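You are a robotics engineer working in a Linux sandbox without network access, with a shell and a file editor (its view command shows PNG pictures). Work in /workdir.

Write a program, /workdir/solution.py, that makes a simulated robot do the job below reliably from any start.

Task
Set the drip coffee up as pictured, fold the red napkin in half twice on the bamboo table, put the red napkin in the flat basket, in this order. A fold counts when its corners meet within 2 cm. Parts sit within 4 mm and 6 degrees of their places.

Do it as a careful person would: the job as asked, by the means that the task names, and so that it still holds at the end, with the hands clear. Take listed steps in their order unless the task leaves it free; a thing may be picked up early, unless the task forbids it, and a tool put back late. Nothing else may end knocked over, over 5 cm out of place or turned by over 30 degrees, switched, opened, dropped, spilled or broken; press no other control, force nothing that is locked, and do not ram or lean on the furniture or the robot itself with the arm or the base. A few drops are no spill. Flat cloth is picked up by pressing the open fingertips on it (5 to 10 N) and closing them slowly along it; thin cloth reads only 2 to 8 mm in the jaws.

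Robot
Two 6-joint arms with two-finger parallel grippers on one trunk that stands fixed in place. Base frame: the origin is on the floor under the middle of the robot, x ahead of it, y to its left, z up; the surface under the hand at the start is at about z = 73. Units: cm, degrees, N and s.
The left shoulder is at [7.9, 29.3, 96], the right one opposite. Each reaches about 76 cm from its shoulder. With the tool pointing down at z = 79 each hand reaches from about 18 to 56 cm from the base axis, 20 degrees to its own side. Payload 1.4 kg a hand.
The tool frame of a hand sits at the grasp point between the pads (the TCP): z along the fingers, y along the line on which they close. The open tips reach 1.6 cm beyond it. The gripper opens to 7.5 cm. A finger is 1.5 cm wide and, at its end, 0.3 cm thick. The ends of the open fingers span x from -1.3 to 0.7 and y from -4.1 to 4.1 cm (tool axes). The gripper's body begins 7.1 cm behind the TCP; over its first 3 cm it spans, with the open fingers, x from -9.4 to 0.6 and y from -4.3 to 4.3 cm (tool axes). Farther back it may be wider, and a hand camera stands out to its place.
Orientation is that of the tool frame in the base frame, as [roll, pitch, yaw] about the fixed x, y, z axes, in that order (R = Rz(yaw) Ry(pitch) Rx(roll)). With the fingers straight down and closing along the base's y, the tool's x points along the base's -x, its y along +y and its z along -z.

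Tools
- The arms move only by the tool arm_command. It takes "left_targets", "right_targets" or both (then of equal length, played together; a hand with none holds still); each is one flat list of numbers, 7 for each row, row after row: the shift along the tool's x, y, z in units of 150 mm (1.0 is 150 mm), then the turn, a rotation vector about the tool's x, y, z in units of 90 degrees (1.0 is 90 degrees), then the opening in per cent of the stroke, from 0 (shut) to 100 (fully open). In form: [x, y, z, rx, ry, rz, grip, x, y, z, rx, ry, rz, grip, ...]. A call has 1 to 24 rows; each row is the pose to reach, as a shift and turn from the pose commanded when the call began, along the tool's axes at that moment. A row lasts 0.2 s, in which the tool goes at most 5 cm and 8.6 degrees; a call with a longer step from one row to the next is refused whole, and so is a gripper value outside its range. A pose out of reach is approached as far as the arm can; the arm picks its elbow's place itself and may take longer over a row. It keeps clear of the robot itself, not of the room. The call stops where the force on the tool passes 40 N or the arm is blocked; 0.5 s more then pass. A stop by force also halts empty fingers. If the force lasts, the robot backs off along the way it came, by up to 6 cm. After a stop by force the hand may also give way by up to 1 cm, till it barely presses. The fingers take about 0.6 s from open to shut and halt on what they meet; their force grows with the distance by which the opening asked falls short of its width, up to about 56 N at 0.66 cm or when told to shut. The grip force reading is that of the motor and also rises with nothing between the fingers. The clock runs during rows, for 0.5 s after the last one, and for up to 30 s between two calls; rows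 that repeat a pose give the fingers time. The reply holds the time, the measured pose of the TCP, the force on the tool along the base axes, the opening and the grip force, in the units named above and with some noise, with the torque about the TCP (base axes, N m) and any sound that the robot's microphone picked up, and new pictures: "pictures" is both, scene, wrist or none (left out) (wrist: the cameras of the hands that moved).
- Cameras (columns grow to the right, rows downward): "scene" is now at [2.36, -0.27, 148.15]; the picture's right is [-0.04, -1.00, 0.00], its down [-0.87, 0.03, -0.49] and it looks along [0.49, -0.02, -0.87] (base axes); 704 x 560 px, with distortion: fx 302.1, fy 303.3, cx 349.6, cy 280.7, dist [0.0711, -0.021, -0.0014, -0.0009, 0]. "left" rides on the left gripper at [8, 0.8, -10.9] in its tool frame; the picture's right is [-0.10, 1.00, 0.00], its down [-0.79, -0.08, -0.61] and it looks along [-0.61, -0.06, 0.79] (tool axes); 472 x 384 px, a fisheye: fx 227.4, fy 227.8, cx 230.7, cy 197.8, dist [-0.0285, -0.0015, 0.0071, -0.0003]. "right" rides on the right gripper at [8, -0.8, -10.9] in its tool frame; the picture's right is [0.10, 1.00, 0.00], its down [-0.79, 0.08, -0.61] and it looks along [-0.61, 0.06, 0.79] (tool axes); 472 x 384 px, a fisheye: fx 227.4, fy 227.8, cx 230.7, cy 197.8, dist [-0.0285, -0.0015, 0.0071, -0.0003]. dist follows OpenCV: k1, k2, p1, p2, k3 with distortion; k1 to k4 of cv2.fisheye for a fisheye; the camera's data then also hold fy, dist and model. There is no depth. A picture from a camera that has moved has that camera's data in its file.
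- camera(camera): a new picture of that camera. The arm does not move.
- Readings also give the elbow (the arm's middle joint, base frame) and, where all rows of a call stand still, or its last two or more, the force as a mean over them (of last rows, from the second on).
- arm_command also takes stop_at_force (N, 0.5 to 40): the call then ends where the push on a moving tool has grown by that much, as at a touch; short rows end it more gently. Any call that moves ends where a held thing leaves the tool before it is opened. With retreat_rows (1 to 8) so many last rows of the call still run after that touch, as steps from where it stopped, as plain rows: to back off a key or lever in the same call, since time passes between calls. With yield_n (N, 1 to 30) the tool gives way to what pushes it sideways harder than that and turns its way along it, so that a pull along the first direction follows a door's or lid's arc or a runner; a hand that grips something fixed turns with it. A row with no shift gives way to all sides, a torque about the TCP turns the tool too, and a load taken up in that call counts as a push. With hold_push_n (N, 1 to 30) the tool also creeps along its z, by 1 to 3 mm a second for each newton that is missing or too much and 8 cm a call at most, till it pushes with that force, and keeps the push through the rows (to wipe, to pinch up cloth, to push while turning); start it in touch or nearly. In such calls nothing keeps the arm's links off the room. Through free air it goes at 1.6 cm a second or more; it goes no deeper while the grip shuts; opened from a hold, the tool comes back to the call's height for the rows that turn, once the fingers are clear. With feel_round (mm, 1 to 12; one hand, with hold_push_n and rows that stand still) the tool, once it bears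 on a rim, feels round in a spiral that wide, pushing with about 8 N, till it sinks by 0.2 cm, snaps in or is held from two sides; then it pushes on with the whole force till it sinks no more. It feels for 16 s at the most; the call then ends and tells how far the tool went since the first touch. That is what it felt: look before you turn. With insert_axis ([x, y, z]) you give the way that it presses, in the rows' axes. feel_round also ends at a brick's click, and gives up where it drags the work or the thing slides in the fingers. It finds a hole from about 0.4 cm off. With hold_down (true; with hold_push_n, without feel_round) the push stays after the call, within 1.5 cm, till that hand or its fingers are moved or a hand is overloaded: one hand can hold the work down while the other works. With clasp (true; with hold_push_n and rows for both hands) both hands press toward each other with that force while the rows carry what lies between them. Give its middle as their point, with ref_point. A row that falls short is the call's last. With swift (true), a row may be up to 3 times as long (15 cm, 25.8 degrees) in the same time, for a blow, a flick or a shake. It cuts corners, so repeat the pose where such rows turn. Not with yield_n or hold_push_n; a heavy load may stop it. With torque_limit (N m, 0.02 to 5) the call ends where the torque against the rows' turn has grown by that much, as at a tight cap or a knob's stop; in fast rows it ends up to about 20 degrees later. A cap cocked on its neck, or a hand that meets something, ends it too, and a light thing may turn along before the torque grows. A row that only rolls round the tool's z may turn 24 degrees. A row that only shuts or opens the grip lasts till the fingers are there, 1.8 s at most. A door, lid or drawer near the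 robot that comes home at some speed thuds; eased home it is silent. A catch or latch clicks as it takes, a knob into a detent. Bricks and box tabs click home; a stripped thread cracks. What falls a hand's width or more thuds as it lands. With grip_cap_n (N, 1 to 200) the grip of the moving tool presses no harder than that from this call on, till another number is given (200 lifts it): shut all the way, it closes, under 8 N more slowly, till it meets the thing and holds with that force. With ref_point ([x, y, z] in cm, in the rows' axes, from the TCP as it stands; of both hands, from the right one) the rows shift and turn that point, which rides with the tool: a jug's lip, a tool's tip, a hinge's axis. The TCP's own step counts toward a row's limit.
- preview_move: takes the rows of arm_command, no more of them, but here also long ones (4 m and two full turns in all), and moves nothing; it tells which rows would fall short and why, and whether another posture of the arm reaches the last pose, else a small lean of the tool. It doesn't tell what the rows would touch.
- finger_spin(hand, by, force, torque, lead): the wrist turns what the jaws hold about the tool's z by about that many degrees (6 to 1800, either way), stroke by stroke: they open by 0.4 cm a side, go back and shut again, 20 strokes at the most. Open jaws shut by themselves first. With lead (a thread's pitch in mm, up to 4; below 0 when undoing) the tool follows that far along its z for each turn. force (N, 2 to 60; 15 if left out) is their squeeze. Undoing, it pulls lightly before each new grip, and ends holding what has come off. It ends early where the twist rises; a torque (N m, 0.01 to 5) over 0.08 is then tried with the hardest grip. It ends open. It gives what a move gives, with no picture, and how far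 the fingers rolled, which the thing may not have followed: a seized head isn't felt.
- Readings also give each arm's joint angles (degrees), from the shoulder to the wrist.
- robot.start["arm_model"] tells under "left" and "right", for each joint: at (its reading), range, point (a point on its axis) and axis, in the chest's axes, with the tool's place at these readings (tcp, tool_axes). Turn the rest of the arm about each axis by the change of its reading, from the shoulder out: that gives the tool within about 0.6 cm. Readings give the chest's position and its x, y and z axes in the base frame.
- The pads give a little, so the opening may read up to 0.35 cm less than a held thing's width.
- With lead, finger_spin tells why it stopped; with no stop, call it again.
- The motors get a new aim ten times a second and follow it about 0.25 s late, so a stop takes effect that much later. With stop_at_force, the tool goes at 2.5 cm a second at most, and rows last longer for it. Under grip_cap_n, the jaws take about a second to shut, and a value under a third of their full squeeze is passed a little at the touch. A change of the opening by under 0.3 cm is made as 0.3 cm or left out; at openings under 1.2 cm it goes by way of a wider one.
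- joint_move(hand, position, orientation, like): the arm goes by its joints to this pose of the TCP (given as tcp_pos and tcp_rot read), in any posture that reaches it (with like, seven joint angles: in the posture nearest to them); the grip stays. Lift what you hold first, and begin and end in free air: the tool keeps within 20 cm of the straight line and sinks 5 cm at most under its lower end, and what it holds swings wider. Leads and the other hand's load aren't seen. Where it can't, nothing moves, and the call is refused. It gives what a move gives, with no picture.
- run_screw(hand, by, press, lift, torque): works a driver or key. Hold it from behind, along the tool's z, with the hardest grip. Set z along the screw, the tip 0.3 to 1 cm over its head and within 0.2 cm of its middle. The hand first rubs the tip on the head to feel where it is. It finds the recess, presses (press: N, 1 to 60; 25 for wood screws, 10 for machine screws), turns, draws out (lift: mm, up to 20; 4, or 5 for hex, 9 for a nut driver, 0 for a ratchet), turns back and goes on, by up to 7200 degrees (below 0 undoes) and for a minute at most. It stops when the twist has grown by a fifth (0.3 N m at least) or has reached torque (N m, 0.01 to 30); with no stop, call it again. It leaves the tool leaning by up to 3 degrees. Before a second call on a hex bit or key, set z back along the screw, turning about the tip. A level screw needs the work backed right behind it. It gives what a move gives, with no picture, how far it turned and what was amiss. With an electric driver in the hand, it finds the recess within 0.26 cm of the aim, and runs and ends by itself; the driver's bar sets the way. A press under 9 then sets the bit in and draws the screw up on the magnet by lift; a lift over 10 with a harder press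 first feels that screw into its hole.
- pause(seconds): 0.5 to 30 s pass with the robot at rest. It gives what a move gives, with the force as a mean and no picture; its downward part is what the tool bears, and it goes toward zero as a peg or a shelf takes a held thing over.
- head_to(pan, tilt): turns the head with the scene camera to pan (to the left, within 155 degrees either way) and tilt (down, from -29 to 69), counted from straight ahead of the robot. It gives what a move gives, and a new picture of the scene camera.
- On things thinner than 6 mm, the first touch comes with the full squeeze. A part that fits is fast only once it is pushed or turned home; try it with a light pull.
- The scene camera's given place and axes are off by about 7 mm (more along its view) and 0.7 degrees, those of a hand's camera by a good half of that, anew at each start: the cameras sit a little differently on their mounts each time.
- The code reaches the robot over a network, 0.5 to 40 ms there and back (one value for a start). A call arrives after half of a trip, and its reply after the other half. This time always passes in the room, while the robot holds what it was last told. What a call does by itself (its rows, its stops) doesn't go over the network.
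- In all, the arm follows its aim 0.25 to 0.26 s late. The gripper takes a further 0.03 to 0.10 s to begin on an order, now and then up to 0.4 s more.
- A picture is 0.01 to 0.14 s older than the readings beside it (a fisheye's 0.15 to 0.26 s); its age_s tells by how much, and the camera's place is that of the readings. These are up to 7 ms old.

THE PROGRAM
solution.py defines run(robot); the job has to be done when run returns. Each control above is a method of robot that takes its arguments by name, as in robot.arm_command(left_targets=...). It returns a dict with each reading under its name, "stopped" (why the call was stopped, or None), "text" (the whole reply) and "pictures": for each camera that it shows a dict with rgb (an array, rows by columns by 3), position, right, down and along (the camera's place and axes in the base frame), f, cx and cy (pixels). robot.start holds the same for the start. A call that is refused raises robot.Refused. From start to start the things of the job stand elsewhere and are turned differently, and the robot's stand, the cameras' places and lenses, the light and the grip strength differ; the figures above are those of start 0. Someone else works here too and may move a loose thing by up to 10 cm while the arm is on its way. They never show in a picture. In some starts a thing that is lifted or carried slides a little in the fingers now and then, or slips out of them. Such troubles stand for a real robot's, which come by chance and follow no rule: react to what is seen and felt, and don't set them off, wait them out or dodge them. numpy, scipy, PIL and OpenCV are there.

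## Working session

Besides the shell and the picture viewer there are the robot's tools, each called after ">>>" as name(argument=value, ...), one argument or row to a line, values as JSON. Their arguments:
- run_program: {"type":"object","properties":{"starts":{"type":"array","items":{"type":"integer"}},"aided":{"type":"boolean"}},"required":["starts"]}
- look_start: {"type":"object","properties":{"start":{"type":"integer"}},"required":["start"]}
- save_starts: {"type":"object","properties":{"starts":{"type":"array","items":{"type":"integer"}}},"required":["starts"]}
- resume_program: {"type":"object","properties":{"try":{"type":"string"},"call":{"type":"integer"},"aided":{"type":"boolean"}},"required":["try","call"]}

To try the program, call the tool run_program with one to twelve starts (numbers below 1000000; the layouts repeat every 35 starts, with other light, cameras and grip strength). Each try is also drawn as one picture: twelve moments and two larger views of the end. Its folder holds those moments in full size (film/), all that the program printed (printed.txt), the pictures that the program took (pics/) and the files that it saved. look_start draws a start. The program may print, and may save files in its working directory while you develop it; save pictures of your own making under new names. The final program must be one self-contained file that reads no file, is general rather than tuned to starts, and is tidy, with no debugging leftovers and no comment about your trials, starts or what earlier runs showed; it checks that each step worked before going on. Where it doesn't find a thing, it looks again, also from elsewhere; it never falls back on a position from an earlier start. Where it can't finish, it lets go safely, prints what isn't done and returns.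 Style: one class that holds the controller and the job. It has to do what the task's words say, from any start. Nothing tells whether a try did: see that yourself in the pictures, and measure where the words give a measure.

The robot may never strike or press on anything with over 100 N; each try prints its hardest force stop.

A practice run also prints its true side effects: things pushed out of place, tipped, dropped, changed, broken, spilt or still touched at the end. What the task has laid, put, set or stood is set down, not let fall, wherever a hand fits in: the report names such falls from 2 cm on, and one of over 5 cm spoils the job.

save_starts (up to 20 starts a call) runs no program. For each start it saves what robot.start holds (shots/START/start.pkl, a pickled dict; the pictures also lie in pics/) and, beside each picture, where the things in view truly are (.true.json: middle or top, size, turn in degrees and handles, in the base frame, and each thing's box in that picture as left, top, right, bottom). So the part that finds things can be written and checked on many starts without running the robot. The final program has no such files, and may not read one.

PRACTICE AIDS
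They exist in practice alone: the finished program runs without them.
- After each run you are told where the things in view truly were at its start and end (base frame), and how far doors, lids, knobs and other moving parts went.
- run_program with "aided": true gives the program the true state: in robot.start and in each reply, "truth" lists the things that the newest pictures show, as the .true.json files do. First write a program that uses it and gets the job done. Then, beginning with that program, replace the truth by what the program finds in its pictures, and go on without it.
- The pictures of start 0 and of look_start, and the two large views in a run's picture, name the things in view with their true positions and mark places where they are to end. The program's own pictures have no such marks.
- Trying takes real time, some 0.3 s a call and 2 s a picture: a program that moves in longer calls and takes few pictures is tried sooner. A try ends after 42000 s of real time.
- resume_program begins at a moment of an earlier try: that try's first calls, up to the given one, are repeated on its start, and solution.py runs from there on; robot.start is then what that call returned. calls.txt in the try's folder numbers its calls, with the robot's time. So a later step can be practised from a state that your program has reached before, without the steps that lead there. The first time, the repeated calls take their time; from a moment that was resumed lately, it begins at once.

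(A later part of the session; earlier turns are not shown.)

View /workdir/tmp/a.png

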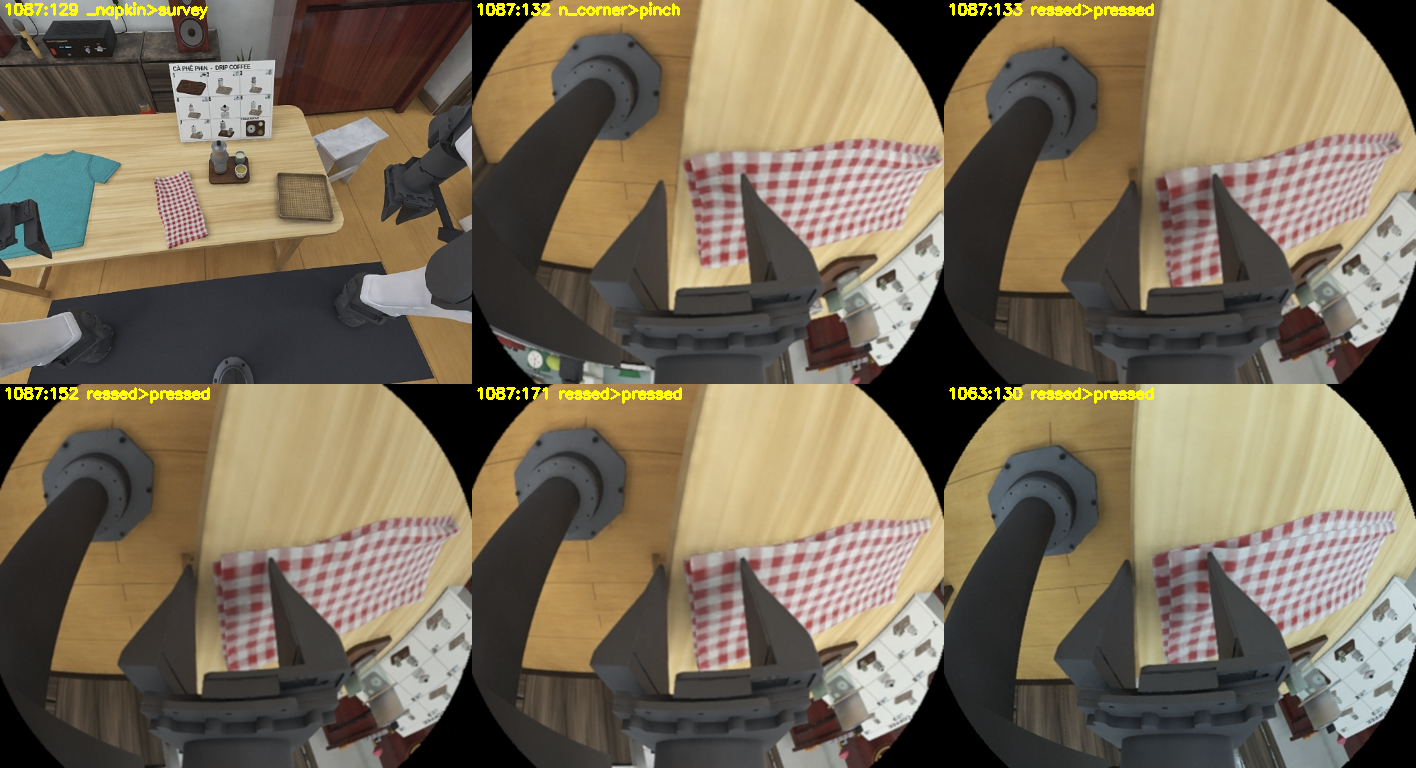

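```bash
cd /workdir && wc -l src/*.py && cat build.sh && cat tmp/x2.py && cat tmp/vars.py && cat tmp/dbg.py
```

```text
  159 src/10_geom.py
   80 src/20_shapes.py
  233 src/30_vision.py
   88 src/35_search.py
  213 src/40_plan.py
   76 src/45_cloth.py
  355 src/50_class.py
  170 src/60_coffee.py
  420 src/70_napkin.py
   60 src/80_run.py
 1854 total
#!/bin/bash
cd /workdir; cat src/[0-9]*.py > tmp/core.py
cp tmp/core.py solution.py; for f in "$@"; do cat tmp/$f.py >> solution.py; done
python3 -c "import ast;ast.parse(open('/workdir/solution.py').read())"

import os
K=os.getcwd().split('start')[-1]
V=dict(aside=17,levels=8,slack=.25,force=8,force2=6,share=(.2,0,.1),follow=.45,margin=4.2,room1=3,near1=27,gap1=5,wide4=2.0,again=.7,deep1=3.5,up1=24,way1=((8,6.5),(3,3.2)),hold1=(3.7,2.5),inset1=(1.4,1.2),bias1=(-.25,.85),low1=2,thick=(0,.2,.45),wedge=.5,up4=6,open1=3,fore1=.9,drift=.7,wide2=13.5,up2=(8,20),up3=4,wait2=1.3,lean2=44,out2=.2,deep2=3.5,inset2=(1.0,1.2),far=47,land=2.9,low4=1.1,fore4=1.2,rise4=.3,open4=3.5,low2=1.6,way2=((-7,7),(-2.8,6),(-1.3,3.4)),open2=3,fore2=1.5,behind=6.9,past=.5,gap4=1.3,lift4=.2,follow4=.55,inset4=1.6,lean4=4,deep3=3.5,fore3=1,low3=2,open3=3.5,lean5=3,gap5=7,stages=2,force5=6,speed5=1.3,lane=10.5,yaw5=95,gate=19,high4=3.5,high5=6,speed3=1.2,end3=4.3,tries=4,coffee=1,cap=700,stow=1)
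V.update(VARS.get(int(K.split('_')[0]),{}))
def tc(s): return np.array(s.truth['red napkin']['own_corners'])
_obs=Dbg.observe
def obs(s,c,p):
    r=_obs(s,c,p)
    if 'red napkin' in s.truth and 'tea' in s.placed:
        C=tc(s);s.P('    NAP',s.nobs-1,c[0],*(C-[0,0,73]),s.truth['red napkin'].get('lies_open'))
    return r
Dbg.observe=obs
def spot(s,hand,frame,side,within):
    f=Job.spot_corner(s,hand,frame,side,within);s.P('    hem',hand[0],within,'from',frame[:2,3],'by',f);return f
Dbg.spot_corner=spot
def pressed(s,frames,held,deep,force):
    Job.pressed(s,frames,held,deep,force)
    for h,f in frames.items():
        t=invert(f)@s.tool(h);s.P('@ pressed',h[0],'obs',s.nobs-1,'miss',held[h]-deep[h],'z %.2f'%carry(t,TIPS)[2],'roll %.1f'%(np.degrees(t[2,1])*np.sign(t[0,1])),s.tilts.get(h))
Dbg.pressed=pressed
Dbg.levelled=lambda s,w,r:s.P('@ level',*['%s %.2f F%.0f>%.1f'%(h[0],s.lever(h,w[h])/s.gap[h]*2,s.reading[h+'_force'][2],r[h]) for h in r])
_att=Job.attempt
def att(s,step,*a):
    if step.__name__=='begin': s.P(VARS.get(int(K.split('_')[0])))
    if not V['coffee'] and step.__name__ in('place','make_room'):
        if a: s.placed.append(a[0]);s.put(a[0],seat(a[0],s.poses()),[0]*6)
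        return True
    if step.__name__=='stow' and not V['stow']: raise KeyboardInterrupt('end')
    if step.__name__=='fold' and not V['coffee']:
        for k in range(3):
            try: step();return True
            except RuntimeError as e:
                s.P('>>',e)
                if 'layers' not in str(e): break
        raise KeyboardInterrupt('end')
    if step.__name__=='stow' and V.get('once',1):
        try: step();return True
        except RuntimeError as e: s.P('>>',e);s.release();s.survey();return False
    if step.__name__=='place' and getattr(s,'skip',0):
        s.placed.append(a[0]);s.missed.discard(a[0]);return True
    r=_att(s,step,*a)
    if not r: s.skip=1
    if not r: s.P('FAILED',step.__name__,*a)
    if a==('tea',): s.P('COFFEE DONE at call',s.n);pickle.dump(s.state(),open('coffee.pkl','wb'))
    if not r and step.__name__ in('place','make_room'):
        with contextlib.suppress(RuntimeError): s.release()
        if a: s.placed.append(a[0]);s.missed.discard(a[0])
        return True
    return r
Dbg.attempt=att
_note=Dbg.note
def note(s,r):
    _note(s,r)
    if r['clock']>(V['cap'] if V['coffee'] else 340): raise KeyboardInterrupt('cap')
Dbg.note=note
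if not V['coffee']:
    def see(s,c,name): return None if name in s.placed else _see(s,c,name)
    _see=Dbg.see;Dbg.see=see

S=[1085+k for k in (0,2,5,7,9,12,16,20,23,28,31,33)]
VARS={s:dict(deep3=(1.4,2.0,2.6)[i%3],end3=(5.7,5.3,4.9)[i%3]) for i,s in enumerate(S)}


# ======== DEBUG WRAPPER (development only)
import pickle, time, sys, traceback, copy
np.set_printoptions(precision=2, suppress=True, linewidth=220)
NM = {'server': 'coffee server', 'basket': 'flat basket', 'phin': 'phin cup', 'tea': 'small tea cup', 'pot': 'milk pot', 'lid': 'phin lid', 'press': 'phin press', 'tumbler': 'small tumbler'}
_fit = fit_edges
SHARES = []
def fit_edges(*a):
    r = _fit(*a); SHARES.append(r[1]); return r
class Dbg(Job):
    def __init__(s, robot):
        s.f = open('out.txt', 'w'); s.pk = open('log.pkl', 'wb'); s.truth = {}; s.n = 0; s.nobs = 0; s.t0 = time.time()
        Job.__init__(s, robot); s.take_truth(robot.start)
    def P(s, *a): print(*a, file=s.f, flush=True)
    def take_truth(s, r):
        for t in r.get('truth') or []: s.truth[t['name']] = t
    def where(s): return '>'.join(f.name for f in traceback.extract_stack() if f.name in Job.__dict__ and f.name not in ('run', 'note', 'play', 'glide', 'attempt', 'place', 'step', 'observe', 'go', 'fold', 'stow', 'glance'))[-60:]
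    def state(s): return copy.deepcopy({k: v for k, v in s.__dict__.items() if k not in ('robot', 'f', 'pk', 'pictures', 'reading')} | {'reading': {k: v for k, v in s.reading.items() if k not in ('pictures', 'text')}})
    def note(s, r):
        s.n += 1; s.take_truth(r); Job.note(s, r)
    def play(s, rows, look=False, **o):
        try: return Job.play(s, rows, look, **o)
        finally: s.report(rows)
    def report(s, rows):
        r = s.reading
        for h in rows:
            s.P('#%d t%.0f w%.0f' % (s.n, r['clock'], time.time() - s.t0), s.where(), h[0], len(rows[h]), s.tool(h)[:3, 3], 'lag', (s.read(h) - s.aim[h])[:3, 3], 'F', r[h + '_force'], 'gap', r[h + '_finger_gap'], r[h + '_finger_force'], (r['stopped'] or ''.join(str(v) for k, v in r.items() if 'out of reach' in k))[:90])
    def see(s, c, name):
        k = len(SHARES); r = Job.see(s, c, name)
        if SHARES[k:]: s.line += ' %s%s%s' % (name[:3], {True: ':', False: '!', None: '?'}[r], '/'.join('%d' % (100 * v) for v in SHARES[k:]))
        return r
    def observe(s, c, p):
        pickle.dump(dict(i=s.nobs, n=s.n, where=s.where(), cam=c, pic={k: v for k, v in p.items() if k != 'rgb'}, png=cv2.imencode('.png', p['rgb'])[1], state=s.state()), s.pk); s.pk.flush()
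        s.line = ''; r = Job.observe(s, c, p); extra = ''
        for name in STACKING:
            if name in s.anchor and name not in s.placed and all(n in s.anchor for n in supports(name)):
                d = s.pose(name)[:3, 3] - seat(name, s.poses())[:3, 3]; extra = ' | %s off %s tilt %.1f' % (name, d, s.off_seat(name)[2])
                sup = STACKING[name][0]
                if NM[name] in s.truth and NM[sup] in s.truth:
                    def mid(n): return carry(s.pose(n), [0, 0, {'server': .95}.get(n) or max(b[2] for b in BODIES[n]) / 2])
                    extra += ' ERR %s ttilt %s' % (mid(name) - mid(sup) - np.subtract(s.truth[NM[name]]['centre'], s.truth[NM[sup]]['centre']), s.truth[NM[name]].get('tilt'))
                break
        s.P('  obs%d' % s.nobs, c[0], s.line, extra); s.nobs += 1
        return r
def run(robot):
    j = Dbg(robot); import builtins
    def pr(*a, **k):
        if 'file' not in k: j.P('>>', *a)
        else: builtins.print(*a, **k)
    globals()['print'] = pr
    try: j.run()
    except (Exception, KeyboardInterrupt):
        j.P(traceback.format_exc()); print(traceback.format_exc()[-100:])
    j.P('END', j.n, time.process_time())
```

```bash
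cd /workdir && cat src/70_napkin.py
```

```text
    # ------------------------------------------------------------ the napkin

    def find_napkin(self):
        """Looks the table over and finds the napkin; returns its length along its yaw and its width."""
        self.survey()
        picture, eye = self.pictures['scene'], self.eye('scene')
        spots = cloth_spots(picture, eye)
        if len(spots) * PITCH ** 2 < 100:
            raise RuntimeError('not found: napkin')
        self.corners, frame = cloth_corners(spots, self.yaw)
        self.cloth, self.yaw = spots[::7], heading(frame[:2, 0])
        self.edge = self.edge or table_edge(picture, eye, frame[1, 3])
        return np.ptp(carry(invert(frame), spots)[:, :2], axis=0)

    def fit_open_napkin(self):
        for quarter in range(4):
            yaw = heading(self.corners[2:].sum(0) - self.corners[:2].sum(0)) + 90 * quarter
            self.put('napkin', flat_frame(self.cloth.mean(0), yaw), [0.5, 0.5, 0.02, 0.1, 0.1, 2])
            if self.see('scene', 'napkin'):
                self.corners = np.roll(carry(self.pose('napkin'), CORNERS), quarter, 0)
                return
        del self.anchor['napkin']

    def spot_corner(self, hand, frame, side, within):
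        """The shift that puts a frame on a corner in a hand's last picture, or None. The cloth lies toward x and side."""
        picture, eye = self.pictures[hand], self.eye(hand)
        spots = carry(invert(frame), cloth_spots(picture, eye))[:, :2] * [1, side]
        spots = spots[(abs(spots - 1.5) < within + 2).all(1)]
        if len(spots) < 40:
            return None
        corner = spots[np.argmin(spots.sum(1))]
        for axis in (0, 1):
            along = spots[abs(spots[:, 1 - axis] - corner[1 - axis] - 1.3) < 0.7]
            corner[axis] = np.quantile(along[:, axis], 0.02) if len(along) else corner[axis]
        found = frame @ shift(corner[0], side * corner[1])
        around = carry(invert(eye) @ found, [[x, side * y, 0] for x, y in itertools.product((-0.9, 0, 1), repeat=2)])
        if abs(corner).max() < within and sample(picture['clear'], project(picture, around)).min() > 0.9:
            return (found - frame)[:3, 3]
        return None

    def spot_side(self, hand, frame, _, within):
        """Does the same for the middle of a side of the folded napkin."""
        x, y, _ = carry(invert(frame), cloth_spots(self.pictures[hand], self.eye(hand))).T
        if np.sum((x < 8) & (abs(y) < 2.5)) * PITCH ** 2 < 10:
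            return None
        middle = np.array([np.quantile(x[abs(y) < 2.5], 0.01), np.quantile(y[x < 8], [0.01, 0.99]).mean()])
        return frame[:3, :2] @ middle if abs(middle).max() < within else None

    def track(self, frames, doubts, side, hem=True):
        """Corrects the hands' frames on their corners; a corner not yet seen moves with the other."""
        spot = self.spot_corner if hem else self.spot_side
        steps = {hand: spot(hand, frames[hand], side * SIDE[hand], doubt) for hand, doubt in doubts.items()}
        for (hand, step), other in zip(steps.items(), reversed(steps.values())):
            if step is not None:
                frames[hand], doubts[hand] = shift(*step) @ frames[hand], max(doubts[hand] / 2, 1.5)
            elif other is not None and doubts[hand] > 3:
                frames[hand] = shift(*other) @ frames[hand]
            else:
                doubts[hand] = min(1.5 * doubts[hand], 6)

    def lead(self, *aims, level=(), upright=10, onward=(0, 0, 0), **options):
        """Moves the hands' fingertips through spots, each hand tilted so that it has room there and a step onward."""
        ways = {hand: [] for hand in aims[0]}
        for aim in aims:
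            tools, tilts = ease(aim, self.poses(), self.tilts, level, self.tools(), 0, upright, onward)
            self.tilts.update(tilts)
            for hand, way in ways.items():
                way.append(self.reading_for(hand, tools[hand]))
        if not self.glide(ways, **options):
            for hand in ways:
                self.settle(hand)
            self.glide({hand: way[-1:] for hand, way in ways.items()}, **options)
            if self.reading['stopped'] or max(norm((tools[hand] - self.tool(hand))[:3, 3]) for hand in ways) > 3:
                raise RuntimeError('the arms did not get to where they were sent')
        return tools

    def press(self, ways, shares, force):
        """Presses open fingers down and rolls each hand until both bear, the one toward its way the more by a share."""
        rolls, steps = dict.fromkeys(ways, 0.0), dict.fromkeys(ways, 1.2)
        for tries in range(V['levels']):
            rows = {}
            for hand, roll in rolls.items():
                tips = shift(*carry(self.aim[hand], TIPS)) @ turn(2, heading(ways[hand]))
                rows[hand] = [(tips @ turn(1, roll) @ invert(tips) @ self.aim[hand], self.gap[hand])] * (5 if tries else 10)
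            self.play(rows, hold_push_n=force)
            for hand, before in rolls.items():
                miss = shares[hand] - self.lever(hand, ways[hand]) / (self.gap[hand] / 2)
                steps[hand] = max(steps[hand] * (0.6 if miss * before < 0 else 1), 0.3)
                rolls[hand] = np.sign(miss) * steps[hand] * (miss < -0.5 or miss > 0.5 and steps[hand] > 0.3)
            self.levelled(ways, rolls)
            if not any(rolls.values()):
                break
        for hand in (hand for hand, roll in rolls.items() if shares[hand] and not roll):
            self.learn(lambda x: self.on_table(hand, ways[hand], x), hand)

    def on_table(self, hand, way, x):
        """The misfit of a pressed hand whose finger toward way stands on the cloth, and the other on the table."""
        tool = self.tool(hand, x)
        roll = np.degrees(tool[2, 1]) * np.sign(tool[:3, 1] @ way)
        return np.array([(carry(tool, TIPS)[2] - TABLE - 0.05) / 0.25, (roll - 1.3) / 1.0])

    def lever(self, hand, way):
        """How far toward way from the middle of the fingertips the table bears on them."""
        push = np.array(self.reading[hand + '_force'])
        moment = 100 * np.array(self.reading[hand + '_moment']) - np.cross(self.tool(hand)[:3, :3] @ TIPS, push)
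        return moment @ np.cross(way, [0, 0, 1]) / max(push[2], 3)

    def levelled(self, *args):
        pass

    def holds_cloth(self, hand):
        return self.gap[hand] == 0 and 0.07 < self.reading[hand + '_finger_gap'] < 2.0 and not self.load(hand)

    def pinch(self, frames, facings, spots, layers, upright=10, retries=2):
        """Gathers cloth between the fingers and lifts it a little. Returns where in their frames the hands hold it.

        Each hand has a frame on a corner, with x into the cloth, and a spot in it. There its inner finger stands, while
        the outer one sweeps up the hem from the table.
        """
        def aim(hand):
            return carry(frames[hand], [spots[hand][0] - wide / 2, spots[hand][1], 0]), heading(ways[hand]) + 90 * facings[hand]

        def over(hand, z):
            (spot, yaw), (swing, lean, _) = aim(hand), self.tilts[hand]
            back = z * np.tan(np.radians(lean)) + 0.012 * lean
            return tips_pose(spot + carry(turn(2, yaw + swing), [-back, 0, z]), yaw + swing, lean, -(1 + 0.8 * layers) * facings[hand])

        def tilt(guesses):
            self.tilts.update(ease({hand: aim(hand) for hand in frames}, self.poses(), guesses, frames, self.tools(), wide, upright)[1])

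        def closing(hand, start, gap):
            pose, gap = gathering(self.aim[hand], ways[hand], start, gap, V['thick'][layers // 2], V['follow'])
            drift = V['drift'] * (layers == 2) * (0.6 + 2.4 * np.tan(np.radians(self.tilts[hand][1]))) * (start - gap) / wide
            return shift(*carry(turn(2, aim(hand)[1]), [-drift, 0, 0])) @ pose, gap

        height, wide, ways = 0.5 * layers - 0.3, V['gap1'] if layers < 4 else V['deep3'] + V['wide4'], {hand: frame[:3, 0] for hand, frame in frames.items()}
        doubts = dict.fromkeys(frames, 4 if layers == 1 else 5)
        tilt(None)
        for hand in frames:
            self.travel(hand, over(hand, 9), gap=wide, look=True)
        for z in (height + 4, height + 1):
            self.track(frames, doubts, 1, layers < 4)
            tilt(self.tilts)
            self.glide({hand: [self.reading_for(hand, over(hand, z))] for hand in frames}, speed=2.0, look=True)
        self.anchor.pop('napkin', None)
        self.track(frames, doubts, 1, layers < 4)
        if max(doubts.values()) >= 6:
            raise RuntimeError("the napkin's corner is not where it was")
        for hand, _ in itertools.product(frames, range(2)):
            if norm((over(hand, height + 0.7) - self.tool(hand))[:2, 3]) > 0.2:
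                self.nudge(hand, over(hand, height + 0.7))
        held = {hand: spots[hand] + (carry(self.tool(hand), TIPS) - carry(over(hand, height + 0.7), TIPS)) @ frame[:3, :2]
                for hand, frame in frames.items()}
        self.press(ways, dict.fromkeys(frames, V['share'][layers // 2]), V['force'])
        self.pressed(frames, held, spots, V['force'])
        for _ in range(4):
            starts = {hand: self.reading[hand + '_finger_gap'] for hand in frames}
            shares = [*np.linspace(1, 0, int(max(starts.values()) / 0.35) + 2)[1:], 0, 0]
            if self.play({hand: [closing(hand, start, start * share) for share in shares] for hand, start in starts.items()}, look=True, hold_push_n=V['force']):
                break
        self.rise(frames, 3, 0)
        empty = {hand: frame for hand, frame in frames.items() if not self.holds_cloth(hand)}
        if empty and not retries:
            raise RuntimeError('the fingers did not catch the napkin')
        return held | self.pinch(empty, facings, spots, layers, upright, retries - 1) if empty else held

    def pressed(self, frames, held, deep, force):
        self.play({hand: [(self.aim[hand], self.gap[hand])] for hand in frames}, look=True, hold_push_n=force)

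    def near_corners(self):
        """A frame in the middle of the near side with x along the napkin, and like frames on that side's ends."""
        yaw = heading(self.corners[2:].sum(0) - self.corners[:2].sum(0))
        return flat_frame(self.corners[:2].mean(0), yaw), {hand: flat_frame(corner, yaw) for hand, corner in zip(SIDE, self.corners)}

    def align(self, tools):
        for (hand, goal), _ in itertools.product(tools.items(), range(2)):
            if abs(goal - self.tool(hand))[:3, 3].max() > 0.25:
                self.nudge(hand, goal)

    def slacken(self, frames):
        """Shifts the hands' frames toward each other, by more than the taut cloth holds the hands back."""
        way = turn(2, heading(carry(self.tool('left'), TIPS) - carry(self.tool('right'), TIPS)))[:3, 0]
        pull = np.mean([side * way @ (self.read(hand) - self.aim[hand])[:3, 3] for hand, side in SIDE.items()])
        for hand, side in SIDE.items():
            frames[hand] = shift(*side * way * (pull + V['slack']) * (pull > 0.15)) @ frames[hand]

    def open_toward(self, moves, opening):
        """Opens the fingers while each hand makes a small move."""
        shares = [*np.linspace(0, 1, int(4 + max(map(norm, moves.values()))) + 1)[1:], 1]
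        if not self.play({hand: [(shift(*move * share) @ self.aim[hand], opening * share) for share in shares] for hand, move in moves.items()}, look=True):
            self.play({hand: [(self.aim[hand], opening)] * 3 for hand in moves}, look=True)

    def rise(self, hands, height, gap=None, back=0.0):
        """Lifts hands, and draws them back along their lean by a share of the height."""
        self.glide({hand: [shift(*self.aim[hand][:2, 2] * -back * height, height) @ self.aim[hand]] for hand in hands}, gap=gap, speed=1.5, look=True)
        for hand in hands:
            self.settle(hand)

    def touch(self, aims, onward, gap=0.0, roll=0.0):
        """Presses fingertips on the cloth at spots, the hands leaning as little as lets them move onward."""
        ends = {hand: (spot + onward, yaw) for hand, (spot, yaw) in aims.items()}
        self.tilts.update(ease(ends, self.poses(), None, aims, self.tools(), 3, V['lean4'])[1])
        for z in (6, 2.2):
            poses = {}
            for hand, (spot, yaw) in aims.items():
                swing, lean, _ = self.tilts[hand]
                poses[hand] = tips_pose(spot + carry(turn(2, yaw + swing), [-z * np.tan(np.radians(lean)), 0, z]), yaw + swing, lean, roll)
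            self.glide({hand: [self.reading_for(hand, pose)] for hand, pose in poses.items()}, gap=gap, speed=2.0, look=z < 3)
        self.align(poses)
        self.play({hand: [(self.aim[hand], gap)] * 10 for hand in aims}, look=True, hold_push_n=V['force2'])

    def smooth(self, hand, corner, inset, facing):
        """Strokes a creased hem flat toward a corner, a frame with x into the cloth.

        One finger holds the cloth down while the other, a little higher, opens over the hem.
        """
        way, start, lift = corner[:3, 0], V['gap4'], V['lift4']
        spot = carry(corner, [V['behind'] - start / 2, inset, 0])
        self.touch({hand: (spot, heading(way) + 90 * facing)}, -3 * way, start, facing * np.degrees(lift / (start + 0.3)))
        gaps = np.minimum(np.arange(start + 0.4, V['behind'] + V['past'] + 0.8, 0.4), V['behind'] + V['past'])
        self.play({hand: [gathering(self.aim[hand], way, start, gap, -lift, V['follow4']) for gap in gaps]}, look=True, hold_push_n=V['force2'])

    def slide(self, aims, way):
        """Presses shut fingers on the napkin and draws it over the table."""
        self.touch(aims, way)
        self.glide({hand: [shift(*way) @ self.aim[hand]] for hand in aims}, speed=0.8, hold_push_n=V['force2'])
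        self.rise(aims, 8)
        self.corners += way

    def draw_back(self, facings, width):
        """Slides the napkin away from the table's edge and the trunk until there is room to pinch its near hem."""
        start = self.near_corners()[0]
        way = start[:3, 0] * (max(self.edge + V['room1'], V['near1']) - self.corners[:2, 0].min())
        if way[0] > 1.5:
            self.anchor.pop('napkin', None)
            for hand, pose in ease(line_aims(start, 11, 12, width + 4, facings), self.poses())[0].items():
                self.travel(hand, pose, gap=0)
            self.slide(line_aims(start, 13, 0, width, facings), way)

    def first_fold(self):
        """Lifts the napkin by its near corners, lays its lower half down and the upper half back on it."""
        def aims(frame, x, z):
            return line_aims(frame, x, z, width, facings)

        def over(x, z):
            return {hand: (carry(frame, [V['hold1'][hand == 'right'] + x, held[hand][1] + V['bias1'][hand == 'right'], z]), heading(site[:2, 0]) + 90)
                    for hand, frame in ends.items()}

        self.fit_open_napkin()
        self.draw_back({'left': -0.5, 'right': 0.5}, 22)
        facings, site = {'left': 1, 'right': 1}, strip_site(self.poses(), self.edge, self.corners[:, 1].max())
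        start, frames = self.near_corners()
        lean = ease(line_aims(site, 4, 3, 27.5, facings), self.poses(), None, SIDE)[1]['left'][1]
        spots = {hand: (V['deep1'], SIDE[hand] * inset) for hand, inset in zip(SIDE, V['inset1'])}
        held = self.pinch(frames, facings, spots, 1, np.clip(lean - 5, 10, V['up1']))
        width, hang = norm(self.corners[0] - self.corners[1]) + held['left'][1] - held['right'][1], SQUARE - 2.6
        self.lead(aims(start, 4, 6), aims(start, 7, 17), aims(start, 9, hang + 2), speed=2.0, look=True)
        self.lead(*(aims(blend(start @ shift(9), site @ shift(-2), share), 0, hang + 2) for share in (0.25, 0.5, 0.75, 1)), speed=2.0, look=True)
        self.lead(aims(site, 3.5, hang - 3), aims(site, 10, hang - 10), aims(site, 17, hang - 17), speed=1.5, look=True)
        ends = {hand: site @ shift(y=-SIDE[hand] * SQUARE / 2) for hand in SIDE}
        doubts = dict.fromkeys(SIDE, 6)
        for x, z in (*V['way1'], (0, V['low1'])):
            self.track(ends, doubts, 1)
            self.lead(over(x, z), level=SIDE if z < 5 else (), speed=1.5, look=True)
        self.slacken(ends)
        self.align(self.lead(over(0, V['low1']), level=SIDE, speed=1.0))
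        self.open_toward(dict.fromkeys(SIDE, -site[:3, 0] * V['fore1']), V['open1'])
        self.retire(SIDE, 6, ['right'])
        self.park('right')
        self.yaw = heading(site[:2, 1])
        self.flatten({'left': ends['right'] @ turn(2, 90)})

    def flatten(self, frames):
        """Strokes along the crease that the first fold's pinch has left at the strip's near corner."""
        doubts = {'left': 4}
        for z in (9, 5):
            spot = carry(frames['left'], [3, -1.5, z])
            self.travel('left', ease({'left': (spot, heading(frames['left'][:2, 0]) - 90)}, self.poses(), None, SIDE, self.tools())[0]['left'], gap=5, look=True)
            self.track(frames, doubts, 1)
        self.smooth('left', frames['left'], -V['inset4'], -1)
        self.rise(['left'], 7)

    def take_open_corner(self, frame):
        """Pinches the strip's two loose layers. Where they stand across the jaws and keep them open, it lays them flat again."""
        frames = {'left': frame}
        held = self.pinch(frames, {'left': -1}, {'left': (V['deep2'], -V['inset2'][0])}, 2, V['up2'][0])
        if self.reading['left_finger_gap'] < V['wedge']:
            return held
        self.open_toward({'left': -frame[:3, 0] * V['fore1']}, V['open1'])
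        self.rise(['left'], 6)
        self.flatten(frames)
        raise RuntimeError("the fingers did not catch both of the napkin's layers")

    def second_fold(self):
        """Lifts the strip's near end over to its far end."""
        def over(x, z, hands=SIDE):
            return {hand: (carry(ends[hand], [V['land'] - x, V['wide2'] * (hand == 'right') - held[hand][1] - V['out2'], z]),
                           heading(start[:2, 0]) + 90 * facings[hand]) for hand in hands}

        def follow():
            """Keeps track of the far corner, which the upper half may drag along; tells how far it has gone ahead."""
            before, doubts['left'] = ends['left'], max(doubts['left'], 2.5)
            self.track(ends, doubts, -1)
            ends['right'] = ends['left']
            return way @ (ends['left'] - before)[:3, 3]

        facings = {'left': -1, 'right': 1}
        self.draw_back({'left': -0.5}, 0)
        start, frames = self.near_corners()
        held = self.take_open_corner(frames['left'])
        self.go('left', tips_pose([*carry(self.tool('left'), TIPS)[:2], TABLE + V['wait2']], heading(start[:2, 0]) - 90, V['lean2']), speed=2.0)
        held |= self.pinch({'right': frames['right']}, facings, {'right': (V['deep2'], V['inset2'][1])}, 2, V['up2'][1])
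        back = max(self.corners[2:, 0].mean() - max(V['far'], self.edge + 18), 0)
        ends = dict.fromkeys(SIDE, flat_frame(self.corners[3] - back * start[:3, 0], heading(start[:2, 0]) + 180))
        way = start[:3, 0]
        doubts, style = {'left': 7}, dict(level=['left'], upright=V['up3'], onward=way * V['fore2'])
        self.lead(over(V['land'] - 24.8, 6), speed=1.5, look=True)
        self.lead(over(V['land'] - 20.8, 10), over(V['land'] - 14.3, 11), **style, speed=1.5, look=True)
        for first in (0, 1):
            for x, z in (*V['way2'][first:], (0, V['low2'])):
                follow()
                self.lead(over(x, z), **style, speed=1.5, look=True)
            if follow() < V['again']:
                break
        self.slacken(ends)
        self.align(self.lead(over(0, V['low2'], ['right']), **style, speed=1.5, look=True))
        self.open_toward({'right': way * V['fore2']}, V['open2'])
        self.retire(['right'], 7)
        self.align(self.lead(over(0, V['low4'], ['left']), **{**style, 'upright': V['up4']}, speed=1.5, look=True))
        self.open_toward({'left': way * V['fore4'] + [0, 0, V['rise4']]}, V['open4'])
        self.rise(['left'], 6)
        self.smooth('left', ends['left'], V['inset4'], 1)
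        self.retire(['left'], 7)

    def fold(self):
        """Folds the napkin until its outline is that of four layers."""
        for _ in range(3):
            length, width = self.find_napkin()
            if max(length, width) < 21:
                return
            if length < 26 or 21 < width < 26:
                break
            (self.first_fold if width > 21 else self.second_fold)()
        raise RuntimeError('the napkin does not lie fit for folding')

    def retire(self, hands, height, leaving=None):
        """Takes hands up off the cloth, and then those that are leaving toward their own sides."""
        self.rise(hands, height, back=0.5)
        aims = {}
        for hand in hands if leaving is None else leaving:
            spot, yaw = carry(self.tool(hand), TIPS), heading(-self.tool(hand)[:2, 0])
            aims[hand] = np.array([0.55 * spot[0] + 16, spot[1] - V['aside'] * SIDE[hand], TABLE + 17]), 0.6 * yaw
        if aims:
            self.lead(aims)

    def swivel(self, start, end):
        """Slides and turns the folded napkin from one frame to another under the left hand's open fingertips."""
        def way(yaw, z=0.0):
            frames = (blend(start, end, share) for share in np.linspace(0, 1, 5))
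            return [tips_pose(carry(frame, [0, 0, z]), heading(frame[:2, 0]) + yaw, V['lean5']) for frame in frames]

        poses, gap = self.poses(), V['gap5']
        yaw = min(range(-180, 180, 10), key=lambda yaw: sum(norm(strains('left', pose, gap, poses)) + 0.01 * abs(joints('left', pose)[5]) for pose in way(yaw)))
        self.travel('left', way(yaw, 7)[0], gap=gap, look=True)
        self.go('left', way(yaw, 2.5)[0], speed=2.0)
        for share in np.linspace(0, 1, V['stages'] + 1)[1:]:
            self.press({'left': self.tool('left')[:3, 1] * [1, 1, 0]}, {'left': 0}, V['force5'])
            before = blend(start, end, share - 1 / V['stages'])
            steps = (blend(start, end, share - rest / V['stages']) for rest in (0.5, 0))
            self.go('left', *(step @ invert(before) @ self.tool('left') for step in steps), speed=V['speed5'], look=True, hold_push_n=V['force5'])
        self.retire(['left'], 7)
        self.yaw += 0.8 * untwist(invert(start) @ end)[5]

    def lane(self):
        """How far ahead the folded napkin passes between the table's edge and the server."""
        nearest = carry(self.pose('server'), [[x, y, 0] for x in (-6.4, 6.4) for y in (-4.7, 4.7)])[:, 0].min() - 2
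        return max(min(self.pose('basket')[0, 3], nearest - V['lane'], 45), self.edge + 10)

    def line_up(self):
        """Brings the folded napkin into its lane, within the right hand's reach and with its last fold ahead."""
        x = self.lane()
        for _ in range(3):
            start = flat_frame(self.cloth.mean(0), self.yaw)
            end = flat_frame([x, max(30 - np.sqrt(49 ** 2 - (x - 6) ** 2), -5)], V['yaw5'])
            if norm((end - start)[:3, 3]) < 5 and abs(untwist(invert(start) @ end)[5]) < 25:
                return
            self.swivel(start, end)
            self.find_napkin()

    def draw_into_basket(self):
        """Draws the folded napkin by the middle of its last fold over the table and the basket's rim."""
        def trail(frame, x, z):
            return {'right': (carry(frame, [x, 0, z]), heading(frame[:2, 0]) + 90)}

        spine = self.near_corners()[0]
        self.pinch({'right': spine}, {'right': -1}, {'right': (V['deep3'], 0.5)}, 4)
        start, basket = flat_frame(carry(self.tool('right'), TIPS), heading(spine[:2, 0]) + 180), self.pose('basket')
        end = flat_frame(basket[:3, 3], (heading(basket[:2, 0]) + 45) % 90 - 135)
        gate = flat_frame([self.lane(), min(end[1, 3] + V['gate'], start[1, 3] - 3)], -90)
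        across = carry(invert(end), gate[:3, 3])[1]
        rim = flat_frame(carry(end, [-10, 0.3 * across, 0]), heading(end[:2, 0]) - 1.5 * across)
        end = end @ shift(y=-0.1 * across)
        self.lead(trail(start, 2, V['high4']), trail(gate, 0, V['high4']), trail(rim, 0, V['high5']), speed=V['speed3'], look=True)
        self.lead(trail(end, -2, V['high5']), trail(end, V['end3'] - 0.7, V['high5'] - 2.5), speed=V['speed3'], look=True)
        self.align(self.lead(trail(end, V['end3'], V['low3']), level=['right'], speed=1.0, look=True))
        self.open_toward({'right': end[:3, 0] * V['fore3']}, V['open3'])
        self.rise(['right'], 8)
        self.yaw = heading(end[:2, 0]) + 180

    def share_in_basket(self):
        self.find_napkin()
        return np.mean(abs(carry(invert(self.pose('basket')), self.cloth)[:, :2]).max(1) < 11)

    def stow(self):
        if self.share_in_basket() < 0.1:
            self.line_up()
            self.draw_into_basket()
        if self.share_in_basket() < 0.9:
            raise RuntimeError('the napkin does not lie in the basket')
```

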